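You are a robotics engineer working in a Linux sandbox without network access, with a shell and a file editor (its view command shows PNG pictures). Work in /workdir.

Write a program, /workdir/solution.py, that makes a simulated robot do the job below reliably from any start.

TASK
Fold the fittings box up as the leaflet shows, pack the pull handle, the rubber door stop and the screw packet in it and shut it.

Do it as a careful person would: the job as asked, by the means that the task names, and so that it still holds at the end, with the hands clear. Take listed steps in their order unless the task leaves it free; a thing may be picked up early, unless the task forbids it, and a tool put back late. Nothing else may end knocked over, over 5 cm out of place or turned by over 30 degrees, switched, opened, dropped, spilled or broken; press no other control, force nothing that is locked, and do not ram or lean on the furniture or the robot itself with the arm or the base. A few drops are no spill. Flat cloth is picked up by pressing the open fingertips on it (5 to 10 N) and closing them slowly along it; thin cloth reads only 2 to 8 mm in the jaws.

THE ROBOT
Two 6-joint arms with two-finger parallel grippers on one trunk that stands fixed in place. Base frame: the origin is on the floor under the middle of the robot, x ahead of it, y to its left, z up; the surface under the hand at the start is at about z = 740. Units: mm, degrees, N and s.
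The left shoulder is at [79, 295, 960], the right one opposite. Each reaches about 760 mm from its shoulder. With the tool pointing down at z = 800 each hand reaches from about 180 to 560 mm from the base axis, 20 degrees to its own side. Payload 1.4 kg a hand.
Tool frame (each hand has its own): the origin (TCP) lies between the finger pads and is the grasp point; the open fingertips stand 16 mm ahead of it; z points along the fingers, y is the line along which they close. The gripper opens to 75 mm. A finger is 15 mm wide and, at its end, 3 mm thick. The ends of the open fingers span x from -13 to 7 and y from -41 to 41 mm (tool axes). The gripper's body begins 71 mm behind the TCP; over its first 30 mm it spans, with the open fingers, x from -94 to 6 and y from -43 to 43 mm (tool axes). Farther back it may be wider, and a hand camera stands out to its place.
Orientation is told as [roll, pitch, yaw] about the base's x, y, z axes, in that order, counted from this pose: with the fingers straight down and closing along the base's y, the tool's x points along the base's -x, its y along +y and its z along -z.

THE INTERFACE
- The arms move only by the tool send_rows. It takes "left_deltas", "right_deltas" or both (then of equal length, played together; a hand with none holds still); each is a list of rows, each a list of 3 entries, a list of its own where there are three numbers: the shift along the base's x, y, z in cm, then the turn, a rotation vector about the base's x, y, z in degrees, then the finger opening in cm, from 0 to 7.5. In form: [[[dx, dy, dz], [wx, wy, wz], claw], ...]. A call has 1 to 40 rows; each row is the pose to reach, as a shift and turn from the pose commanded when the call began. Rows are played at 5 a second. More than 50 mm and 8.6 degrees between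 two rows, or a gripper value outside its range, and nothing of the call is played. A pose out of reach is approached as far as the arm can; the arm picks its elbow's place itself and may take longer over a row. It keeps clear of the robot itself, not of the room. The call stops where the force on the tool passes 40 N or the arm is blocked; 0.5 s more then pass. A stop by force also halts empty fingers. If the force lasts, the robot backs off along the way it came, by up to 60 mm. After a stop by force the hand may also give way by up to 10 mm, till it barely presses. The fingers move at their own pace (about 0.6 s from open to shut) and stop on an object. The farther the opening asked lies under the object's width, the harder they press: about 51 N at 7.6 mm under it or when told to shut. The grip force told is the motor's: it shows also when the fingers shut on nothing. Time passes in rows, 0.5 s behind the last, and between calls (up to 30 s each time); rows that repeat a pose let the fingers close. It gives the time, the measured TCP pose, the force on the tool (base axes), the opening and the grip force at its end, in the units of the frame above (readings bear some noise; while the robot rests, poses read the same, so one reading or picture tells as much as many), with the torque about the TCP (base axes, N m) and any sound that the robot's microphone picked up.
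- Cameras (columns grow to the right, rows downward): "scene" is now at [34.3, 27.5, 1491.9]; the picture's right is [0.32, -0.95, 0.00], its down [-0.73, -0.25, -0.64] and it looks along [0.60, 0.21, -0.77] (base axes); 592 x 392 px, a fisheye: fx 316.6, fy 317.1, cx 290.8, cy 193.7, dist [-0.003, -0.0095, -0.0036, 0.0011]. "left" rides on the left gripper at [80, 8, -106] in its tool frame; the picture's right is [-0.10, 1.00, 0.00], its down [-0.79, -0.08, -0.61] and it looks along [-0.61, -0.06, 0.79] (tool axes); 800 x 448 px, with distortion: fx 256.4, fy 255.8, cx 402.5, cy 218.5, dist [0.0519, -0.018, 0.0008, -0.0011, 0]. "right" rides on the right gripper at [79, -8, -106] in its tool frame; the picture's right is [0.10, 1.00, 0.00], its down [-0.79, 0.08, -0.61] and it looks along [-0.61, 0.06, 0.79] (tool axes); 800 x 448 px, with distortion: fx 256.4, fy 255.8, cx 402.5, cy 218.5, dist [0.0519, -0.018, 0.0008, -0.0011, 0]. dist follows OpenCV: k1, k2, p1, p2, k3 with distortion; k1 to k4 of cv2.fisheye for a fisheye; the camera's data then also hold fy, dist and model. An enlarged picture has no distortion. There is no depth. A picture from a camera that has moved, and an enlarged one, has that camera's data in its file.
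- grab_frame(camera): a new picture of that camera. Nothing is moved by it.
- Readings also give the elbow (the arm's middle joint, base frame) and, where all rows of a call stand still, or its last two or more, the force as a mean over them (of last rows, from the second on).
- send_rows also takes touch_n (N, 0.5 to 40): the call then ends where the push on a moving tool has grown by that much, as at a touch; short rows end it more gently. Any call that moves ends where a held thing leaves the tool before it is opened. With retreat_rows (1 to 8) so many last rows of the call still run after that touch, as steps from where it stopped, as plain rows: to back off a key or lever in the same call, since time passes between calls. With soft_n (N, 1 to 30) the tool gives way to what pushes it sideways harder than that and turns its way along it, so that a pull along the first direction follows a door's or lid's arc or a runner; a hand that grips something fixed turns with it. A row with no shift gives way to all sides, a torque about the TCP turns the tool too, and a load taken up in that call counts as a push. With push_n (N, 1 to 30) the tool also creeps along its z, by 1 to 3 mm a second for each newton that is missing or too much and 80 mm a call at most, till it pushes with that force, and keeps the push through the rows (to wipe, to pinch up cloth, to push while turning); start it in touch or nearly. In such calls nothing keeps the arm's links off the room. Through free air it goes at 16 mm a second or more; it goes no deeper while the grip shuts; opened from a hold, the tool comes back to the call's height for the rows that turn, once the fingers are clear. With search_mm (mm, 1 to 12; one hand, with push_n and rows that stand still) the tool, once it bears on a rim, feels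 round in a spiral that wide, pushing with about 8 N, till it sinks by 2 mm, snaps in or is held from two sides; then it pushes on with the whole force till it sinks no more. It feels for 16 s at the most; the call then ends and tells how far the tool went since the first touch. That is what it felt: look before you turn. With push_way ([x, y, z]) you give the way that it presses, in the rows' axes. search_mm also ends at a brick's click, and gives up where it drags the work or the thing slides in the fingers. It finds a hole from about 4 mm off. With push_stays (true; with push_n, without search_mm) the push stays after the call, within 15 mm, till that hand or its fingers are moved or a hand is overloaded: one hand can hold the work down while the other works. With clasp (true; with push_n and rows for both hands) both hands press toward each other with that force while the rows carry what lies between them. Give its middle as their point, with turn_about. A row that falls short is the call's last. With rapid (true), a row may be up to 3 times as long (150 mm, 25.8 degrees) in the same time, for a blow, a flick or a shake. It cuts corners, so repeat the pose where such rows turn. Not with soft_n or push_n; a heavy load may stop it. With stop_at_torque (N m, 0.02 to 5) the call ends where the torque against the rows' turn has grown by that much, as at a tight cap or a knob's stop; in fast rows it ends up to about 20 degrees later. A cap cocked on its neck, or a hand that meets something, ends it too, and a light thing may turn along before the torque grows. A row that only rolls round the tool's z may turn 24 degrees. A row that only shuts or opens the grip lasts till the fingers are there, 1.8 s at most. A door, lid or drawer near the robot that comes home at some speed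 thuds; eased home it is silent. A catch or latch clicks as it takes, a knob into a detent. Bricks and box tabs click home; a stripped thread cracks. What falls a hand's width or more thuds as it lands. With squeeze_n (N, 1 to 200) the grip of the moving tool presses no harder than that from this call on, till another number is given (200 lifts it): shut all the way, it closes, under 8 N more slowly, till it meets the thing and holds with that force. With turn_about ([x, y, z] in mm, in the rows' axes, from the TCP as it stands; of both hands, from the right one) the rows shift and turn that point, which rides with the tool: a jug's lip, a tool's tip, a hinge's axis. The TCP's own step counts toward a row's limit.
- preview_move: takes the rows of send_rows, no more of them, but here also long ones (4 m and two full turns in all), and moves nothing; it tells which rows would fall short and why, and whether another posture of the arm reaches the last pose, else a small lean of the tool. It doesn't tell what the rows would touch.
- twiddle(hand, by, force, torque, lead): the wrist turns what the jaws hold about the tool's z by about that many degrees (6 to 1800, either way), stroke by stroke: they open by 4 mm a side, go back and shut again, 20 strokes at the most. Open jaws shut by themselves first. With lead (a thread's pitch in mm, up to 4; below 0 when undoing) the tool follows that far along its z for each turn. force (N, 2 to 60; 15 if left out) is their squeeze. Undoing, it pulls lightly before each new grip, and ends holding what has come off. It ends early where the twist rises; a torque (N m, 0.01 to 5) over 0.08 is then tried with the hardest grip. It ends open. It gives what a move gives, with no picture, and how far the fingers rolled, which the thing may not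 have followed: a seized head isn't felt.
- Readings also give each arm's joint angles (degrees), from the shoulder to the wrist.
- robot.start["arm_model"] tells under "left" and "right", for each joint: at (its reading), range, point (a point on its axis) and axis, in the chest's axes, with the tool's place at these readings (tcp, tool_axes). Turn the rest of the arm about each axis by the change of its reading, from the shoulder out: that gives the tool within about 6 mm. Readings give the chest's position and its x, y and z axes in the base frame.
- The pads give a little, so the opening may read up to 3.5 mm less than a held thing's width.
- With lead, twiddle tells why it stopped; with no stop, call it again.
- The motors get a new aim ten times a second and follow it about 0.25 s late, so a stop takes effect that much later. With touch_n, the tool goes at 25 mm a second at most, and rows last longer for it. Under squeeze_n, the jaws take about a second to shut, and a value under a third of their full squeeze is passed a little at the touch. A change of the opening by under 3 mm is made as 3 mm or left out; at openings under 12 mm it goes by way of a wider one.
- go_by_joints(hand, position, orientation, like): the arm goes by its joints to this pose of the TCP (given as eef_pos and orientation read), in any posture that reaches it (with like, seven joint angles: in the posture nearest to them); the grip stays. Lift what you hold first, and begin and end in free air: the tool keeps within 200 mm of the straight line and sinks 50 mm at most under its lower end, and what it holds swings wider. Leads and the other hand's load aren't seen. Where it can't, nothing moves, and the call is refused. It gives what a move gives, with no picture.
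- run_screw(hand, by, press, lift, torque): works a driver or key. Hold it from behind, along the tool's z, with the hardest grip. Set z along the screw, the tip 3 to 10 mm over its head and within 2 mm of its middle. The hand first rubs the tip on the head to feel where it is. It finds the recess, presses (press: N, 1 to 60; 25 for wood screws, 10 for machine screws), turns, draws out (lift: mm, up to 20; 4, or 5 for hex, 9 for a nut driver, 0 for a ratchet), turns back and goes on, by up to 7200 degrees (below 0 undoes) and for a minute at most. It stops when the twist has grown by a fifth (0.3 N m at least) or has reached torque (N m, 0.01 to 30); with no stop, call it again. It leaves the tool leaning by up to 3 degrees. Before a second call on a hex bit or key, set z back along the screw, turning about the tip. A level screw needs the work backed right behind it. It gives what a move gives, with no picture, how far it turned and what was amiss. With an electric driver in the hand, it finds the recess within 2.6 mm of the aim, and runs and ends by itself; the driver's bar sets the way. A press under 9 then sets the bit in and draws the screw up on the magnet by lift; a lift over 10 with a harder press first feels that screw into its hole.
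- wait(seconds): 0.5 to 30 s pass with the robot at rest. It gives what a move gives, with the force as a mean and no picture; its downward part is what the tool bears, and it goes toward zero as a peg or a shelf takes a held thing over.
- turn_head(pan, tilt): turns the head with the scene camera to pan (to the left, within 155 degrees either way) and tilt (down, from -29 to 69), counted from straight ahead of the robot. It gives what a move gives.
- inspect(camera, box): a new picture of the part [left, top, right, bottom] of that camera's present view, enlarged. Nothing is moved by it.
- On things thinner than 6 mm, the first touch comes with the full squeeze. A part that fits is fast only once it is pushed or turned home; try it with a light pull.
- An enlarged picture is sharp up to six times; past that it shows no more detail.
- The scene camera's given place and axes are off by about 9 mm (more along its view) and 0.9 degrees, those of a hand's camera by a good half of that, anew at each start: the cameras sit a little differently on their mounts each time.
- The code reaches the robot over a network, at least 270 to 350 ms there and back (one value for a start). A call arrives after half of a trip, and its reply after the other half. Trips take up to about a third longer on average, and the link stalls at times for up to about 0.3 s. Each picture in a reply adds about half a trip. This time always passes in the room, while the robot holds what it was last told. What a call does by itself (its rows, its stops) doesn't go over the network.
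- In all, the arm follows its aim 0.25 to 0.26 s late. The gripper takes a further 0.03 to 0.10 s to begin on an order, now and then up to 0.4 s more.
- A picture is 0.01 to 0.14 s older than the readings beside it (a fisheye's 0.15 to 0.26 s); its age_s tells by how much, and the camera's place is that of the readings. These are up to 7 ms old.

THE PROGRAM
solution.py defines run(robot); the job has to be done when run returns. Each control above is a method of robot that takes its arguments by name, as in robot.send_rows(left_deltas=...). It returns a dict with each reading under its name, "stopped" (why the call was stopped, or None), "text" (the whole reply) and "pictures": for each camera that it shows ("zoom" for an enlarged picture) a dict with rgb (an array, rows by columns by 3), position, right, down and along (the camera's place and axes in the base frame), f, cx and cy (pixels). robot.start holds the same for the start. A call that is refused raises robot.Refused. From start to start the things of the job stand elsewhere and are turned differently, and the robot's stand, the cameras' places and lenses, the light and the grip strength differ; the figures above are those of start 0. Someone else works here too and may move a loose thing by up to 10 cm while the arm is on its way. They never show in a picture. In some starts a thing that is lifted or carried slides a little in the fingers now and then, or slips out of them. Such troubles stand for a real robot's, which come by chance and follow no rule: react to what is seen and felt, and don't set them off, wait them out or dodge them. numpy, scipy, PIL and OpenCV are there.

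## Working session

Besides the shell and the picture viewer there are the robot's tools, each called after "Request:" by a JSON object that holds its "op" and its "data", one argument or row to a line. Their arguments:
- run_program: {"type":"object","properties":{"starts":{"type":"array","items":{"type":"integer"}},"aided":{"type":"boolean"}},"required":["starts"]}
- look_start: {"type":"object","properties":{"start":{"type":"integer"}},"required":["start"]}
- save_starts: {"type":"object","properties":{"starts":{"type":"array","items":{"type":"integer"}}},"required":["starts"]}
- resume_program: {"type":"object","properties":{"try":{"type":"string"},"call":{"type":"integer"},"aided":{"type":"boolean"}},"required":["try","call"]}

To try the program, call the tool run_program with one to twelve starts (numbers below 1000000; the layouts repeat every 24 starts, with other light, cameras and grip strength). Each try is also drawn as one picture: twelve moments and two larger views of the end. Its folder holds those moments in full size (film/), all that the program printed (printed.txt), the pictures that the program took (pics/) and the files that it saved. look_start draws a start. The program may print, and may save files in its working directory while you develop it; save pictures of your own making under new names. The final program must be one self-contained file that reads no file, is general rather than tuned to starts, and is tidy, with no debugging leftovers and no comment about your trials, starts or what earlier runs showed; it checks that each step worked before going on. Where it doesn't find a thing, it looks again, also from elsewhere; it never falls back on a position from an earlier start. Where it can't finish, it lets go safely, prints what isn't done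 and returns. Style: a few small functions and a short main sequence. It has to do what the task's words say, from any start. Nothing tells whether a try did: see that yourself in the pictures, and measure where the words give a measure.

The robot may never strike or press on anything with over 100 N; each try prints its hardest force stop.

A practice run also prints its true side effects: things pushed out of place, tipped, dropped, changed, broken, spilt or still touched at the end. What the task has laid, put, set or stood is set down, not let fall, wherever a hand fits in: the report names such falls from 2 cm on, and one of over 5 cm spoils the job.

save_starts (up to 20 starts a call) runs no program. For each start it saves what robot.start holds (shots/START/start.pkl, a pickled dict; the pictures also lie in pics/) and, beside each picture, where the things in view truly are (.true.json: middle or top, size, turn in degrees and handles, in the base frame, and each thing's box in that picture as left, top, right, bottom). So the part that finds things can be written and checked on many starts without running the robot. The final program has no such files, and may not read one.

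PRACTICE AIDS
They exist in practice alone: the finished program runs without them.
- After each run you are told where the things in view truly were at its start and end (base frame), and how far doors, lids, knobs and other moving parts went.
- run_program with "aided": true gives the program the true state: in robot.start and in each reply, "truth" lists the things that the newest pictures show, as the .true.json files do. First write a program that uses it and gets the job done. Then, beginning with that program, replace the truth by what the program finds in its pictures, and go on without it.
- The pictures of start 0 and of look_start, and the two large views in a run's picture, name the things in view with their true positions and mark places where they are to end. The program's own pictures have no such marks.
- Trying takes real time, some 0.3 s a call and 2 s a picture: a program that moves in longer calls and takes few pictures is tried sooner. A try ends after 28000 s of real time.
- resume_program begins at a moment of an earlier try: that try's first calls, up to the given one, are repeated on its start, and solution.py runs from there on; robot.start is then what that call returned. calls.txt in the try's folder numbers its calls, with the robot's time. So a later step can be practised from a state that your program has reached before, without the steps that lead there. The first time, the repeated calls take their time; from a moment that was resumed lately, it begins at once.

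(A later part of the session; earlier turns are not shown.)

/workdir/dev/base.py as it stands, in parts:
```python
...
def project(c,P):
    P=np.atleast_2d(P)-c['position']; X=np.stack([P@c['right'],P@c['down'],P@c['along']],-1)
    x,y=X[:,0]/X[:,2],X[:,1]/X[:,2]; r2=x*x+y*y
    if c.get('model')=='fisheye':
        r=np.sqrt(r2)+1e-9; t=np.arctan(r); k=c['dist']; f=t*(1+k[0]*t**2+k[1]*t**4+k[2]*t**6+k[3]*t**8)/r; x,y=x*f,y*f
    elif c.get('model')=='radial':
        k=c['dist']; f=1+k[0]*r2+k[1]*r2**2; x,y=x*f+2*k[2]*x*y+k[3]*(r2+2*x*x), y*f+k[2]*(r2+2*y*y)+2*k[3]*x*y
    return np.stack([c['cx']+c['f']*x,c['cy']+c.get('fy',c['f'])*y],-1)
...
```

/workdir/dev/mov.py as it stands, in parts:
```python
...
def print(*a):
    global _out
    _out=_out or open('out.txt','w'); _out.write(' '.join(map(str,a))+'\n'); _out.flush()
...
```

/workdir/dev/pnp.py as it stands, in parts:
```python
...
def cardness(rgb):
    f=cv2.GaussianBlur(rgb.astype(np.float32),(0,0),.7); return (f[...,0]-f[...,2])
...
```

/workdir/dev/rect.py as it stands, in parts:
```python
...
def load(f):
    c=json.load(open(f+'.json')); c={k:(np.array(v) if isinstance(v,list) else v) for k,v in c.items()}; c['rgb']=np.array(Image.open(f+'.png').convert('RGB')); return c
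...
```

```bash
cd /workdir/dev && cat > tips.py <<'EOF'
import pickle,glob
from base import *
from pnp import cardness
from PIL import Image
np.set_printoptions(precision=2)
crops=[]
for f in sorted(glob.glob('../runs/005*/log.pkl')):
    log,pics=pickle.load(open(f,'rb'))
    for H in ('left','right'):
        P=[p for p in pics if p[0]==H]
        m=np.max([cardness(p[2]['rgb']) for p in P],0)
        _,(p,R),c,_=P[0]
        out=[]
        for s in (-1,1):
            u=project(c,p+R@[4,38.5*s,16])[0]; x0,y0=(u-25).astype(int)
            w=cv2.resize(m[y0:y0+50,x0:x0+50],None,fx=5,fy=5,interpolation=cv2.INTER_CUBIC)
            d=w<np.percentile(w,80)*.6
            ys,xs=np.nonzero(d); t=ys<ys.min()+6; hit=np.array([xs[t].mean(),ys.min()])/5-.4+[x0,y0]
            out.append(hit); crops.append(np.clip(w*2,0,255).astype(np.uint8))
        from scipy.optimize import least_squares
        r=least_squares(lambda x:(project(c,p+(np.array([[4,-38.5,16],[4,38.5,16]])-x)@R.T)-out).ravel(),np.zeros(3))
        print(f[-12:],H,r.x,r.fun)
Image.fromarray(np.vstack([np.hstack(crops[:6]),np.hstack(crops[6:])])).save('../m.png')
EOF
python3 tips.py
```

```text
Traceback (most recent call last):
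  File "/workdir/dev/tips.py", line 18, in <module>
    ys,xs=np.nonzero(d); t=ys<ys.min()+6; hit=np.array([xs[t].mean(),ys.min()])/5-.4+[x0,y0]
                              ~~~~~~^^
ValueError: zero-size array to reduction operation minimum which has no identity
```

```bash
cd /workdir/dev && python3 - <<'EOF'
import pickle,glob
from base import *
from PIL import Image
f=sorted(glob.glob('../runs/005*/log.pkl'))[0]
log,pics=pickle.load(open(f,'rb'))
ims=[cv2.resize(p[2]['rgb'],None,fx=.5,fy=.5,interpolation=cv2.INTER_AREA) for p in pics]
Image.fromarray(np.vstack([np.hstack(ims[i:i+4]) for i in range(0,16,4)])).save('../m.png')
EOF
```

```text
(no output)
```

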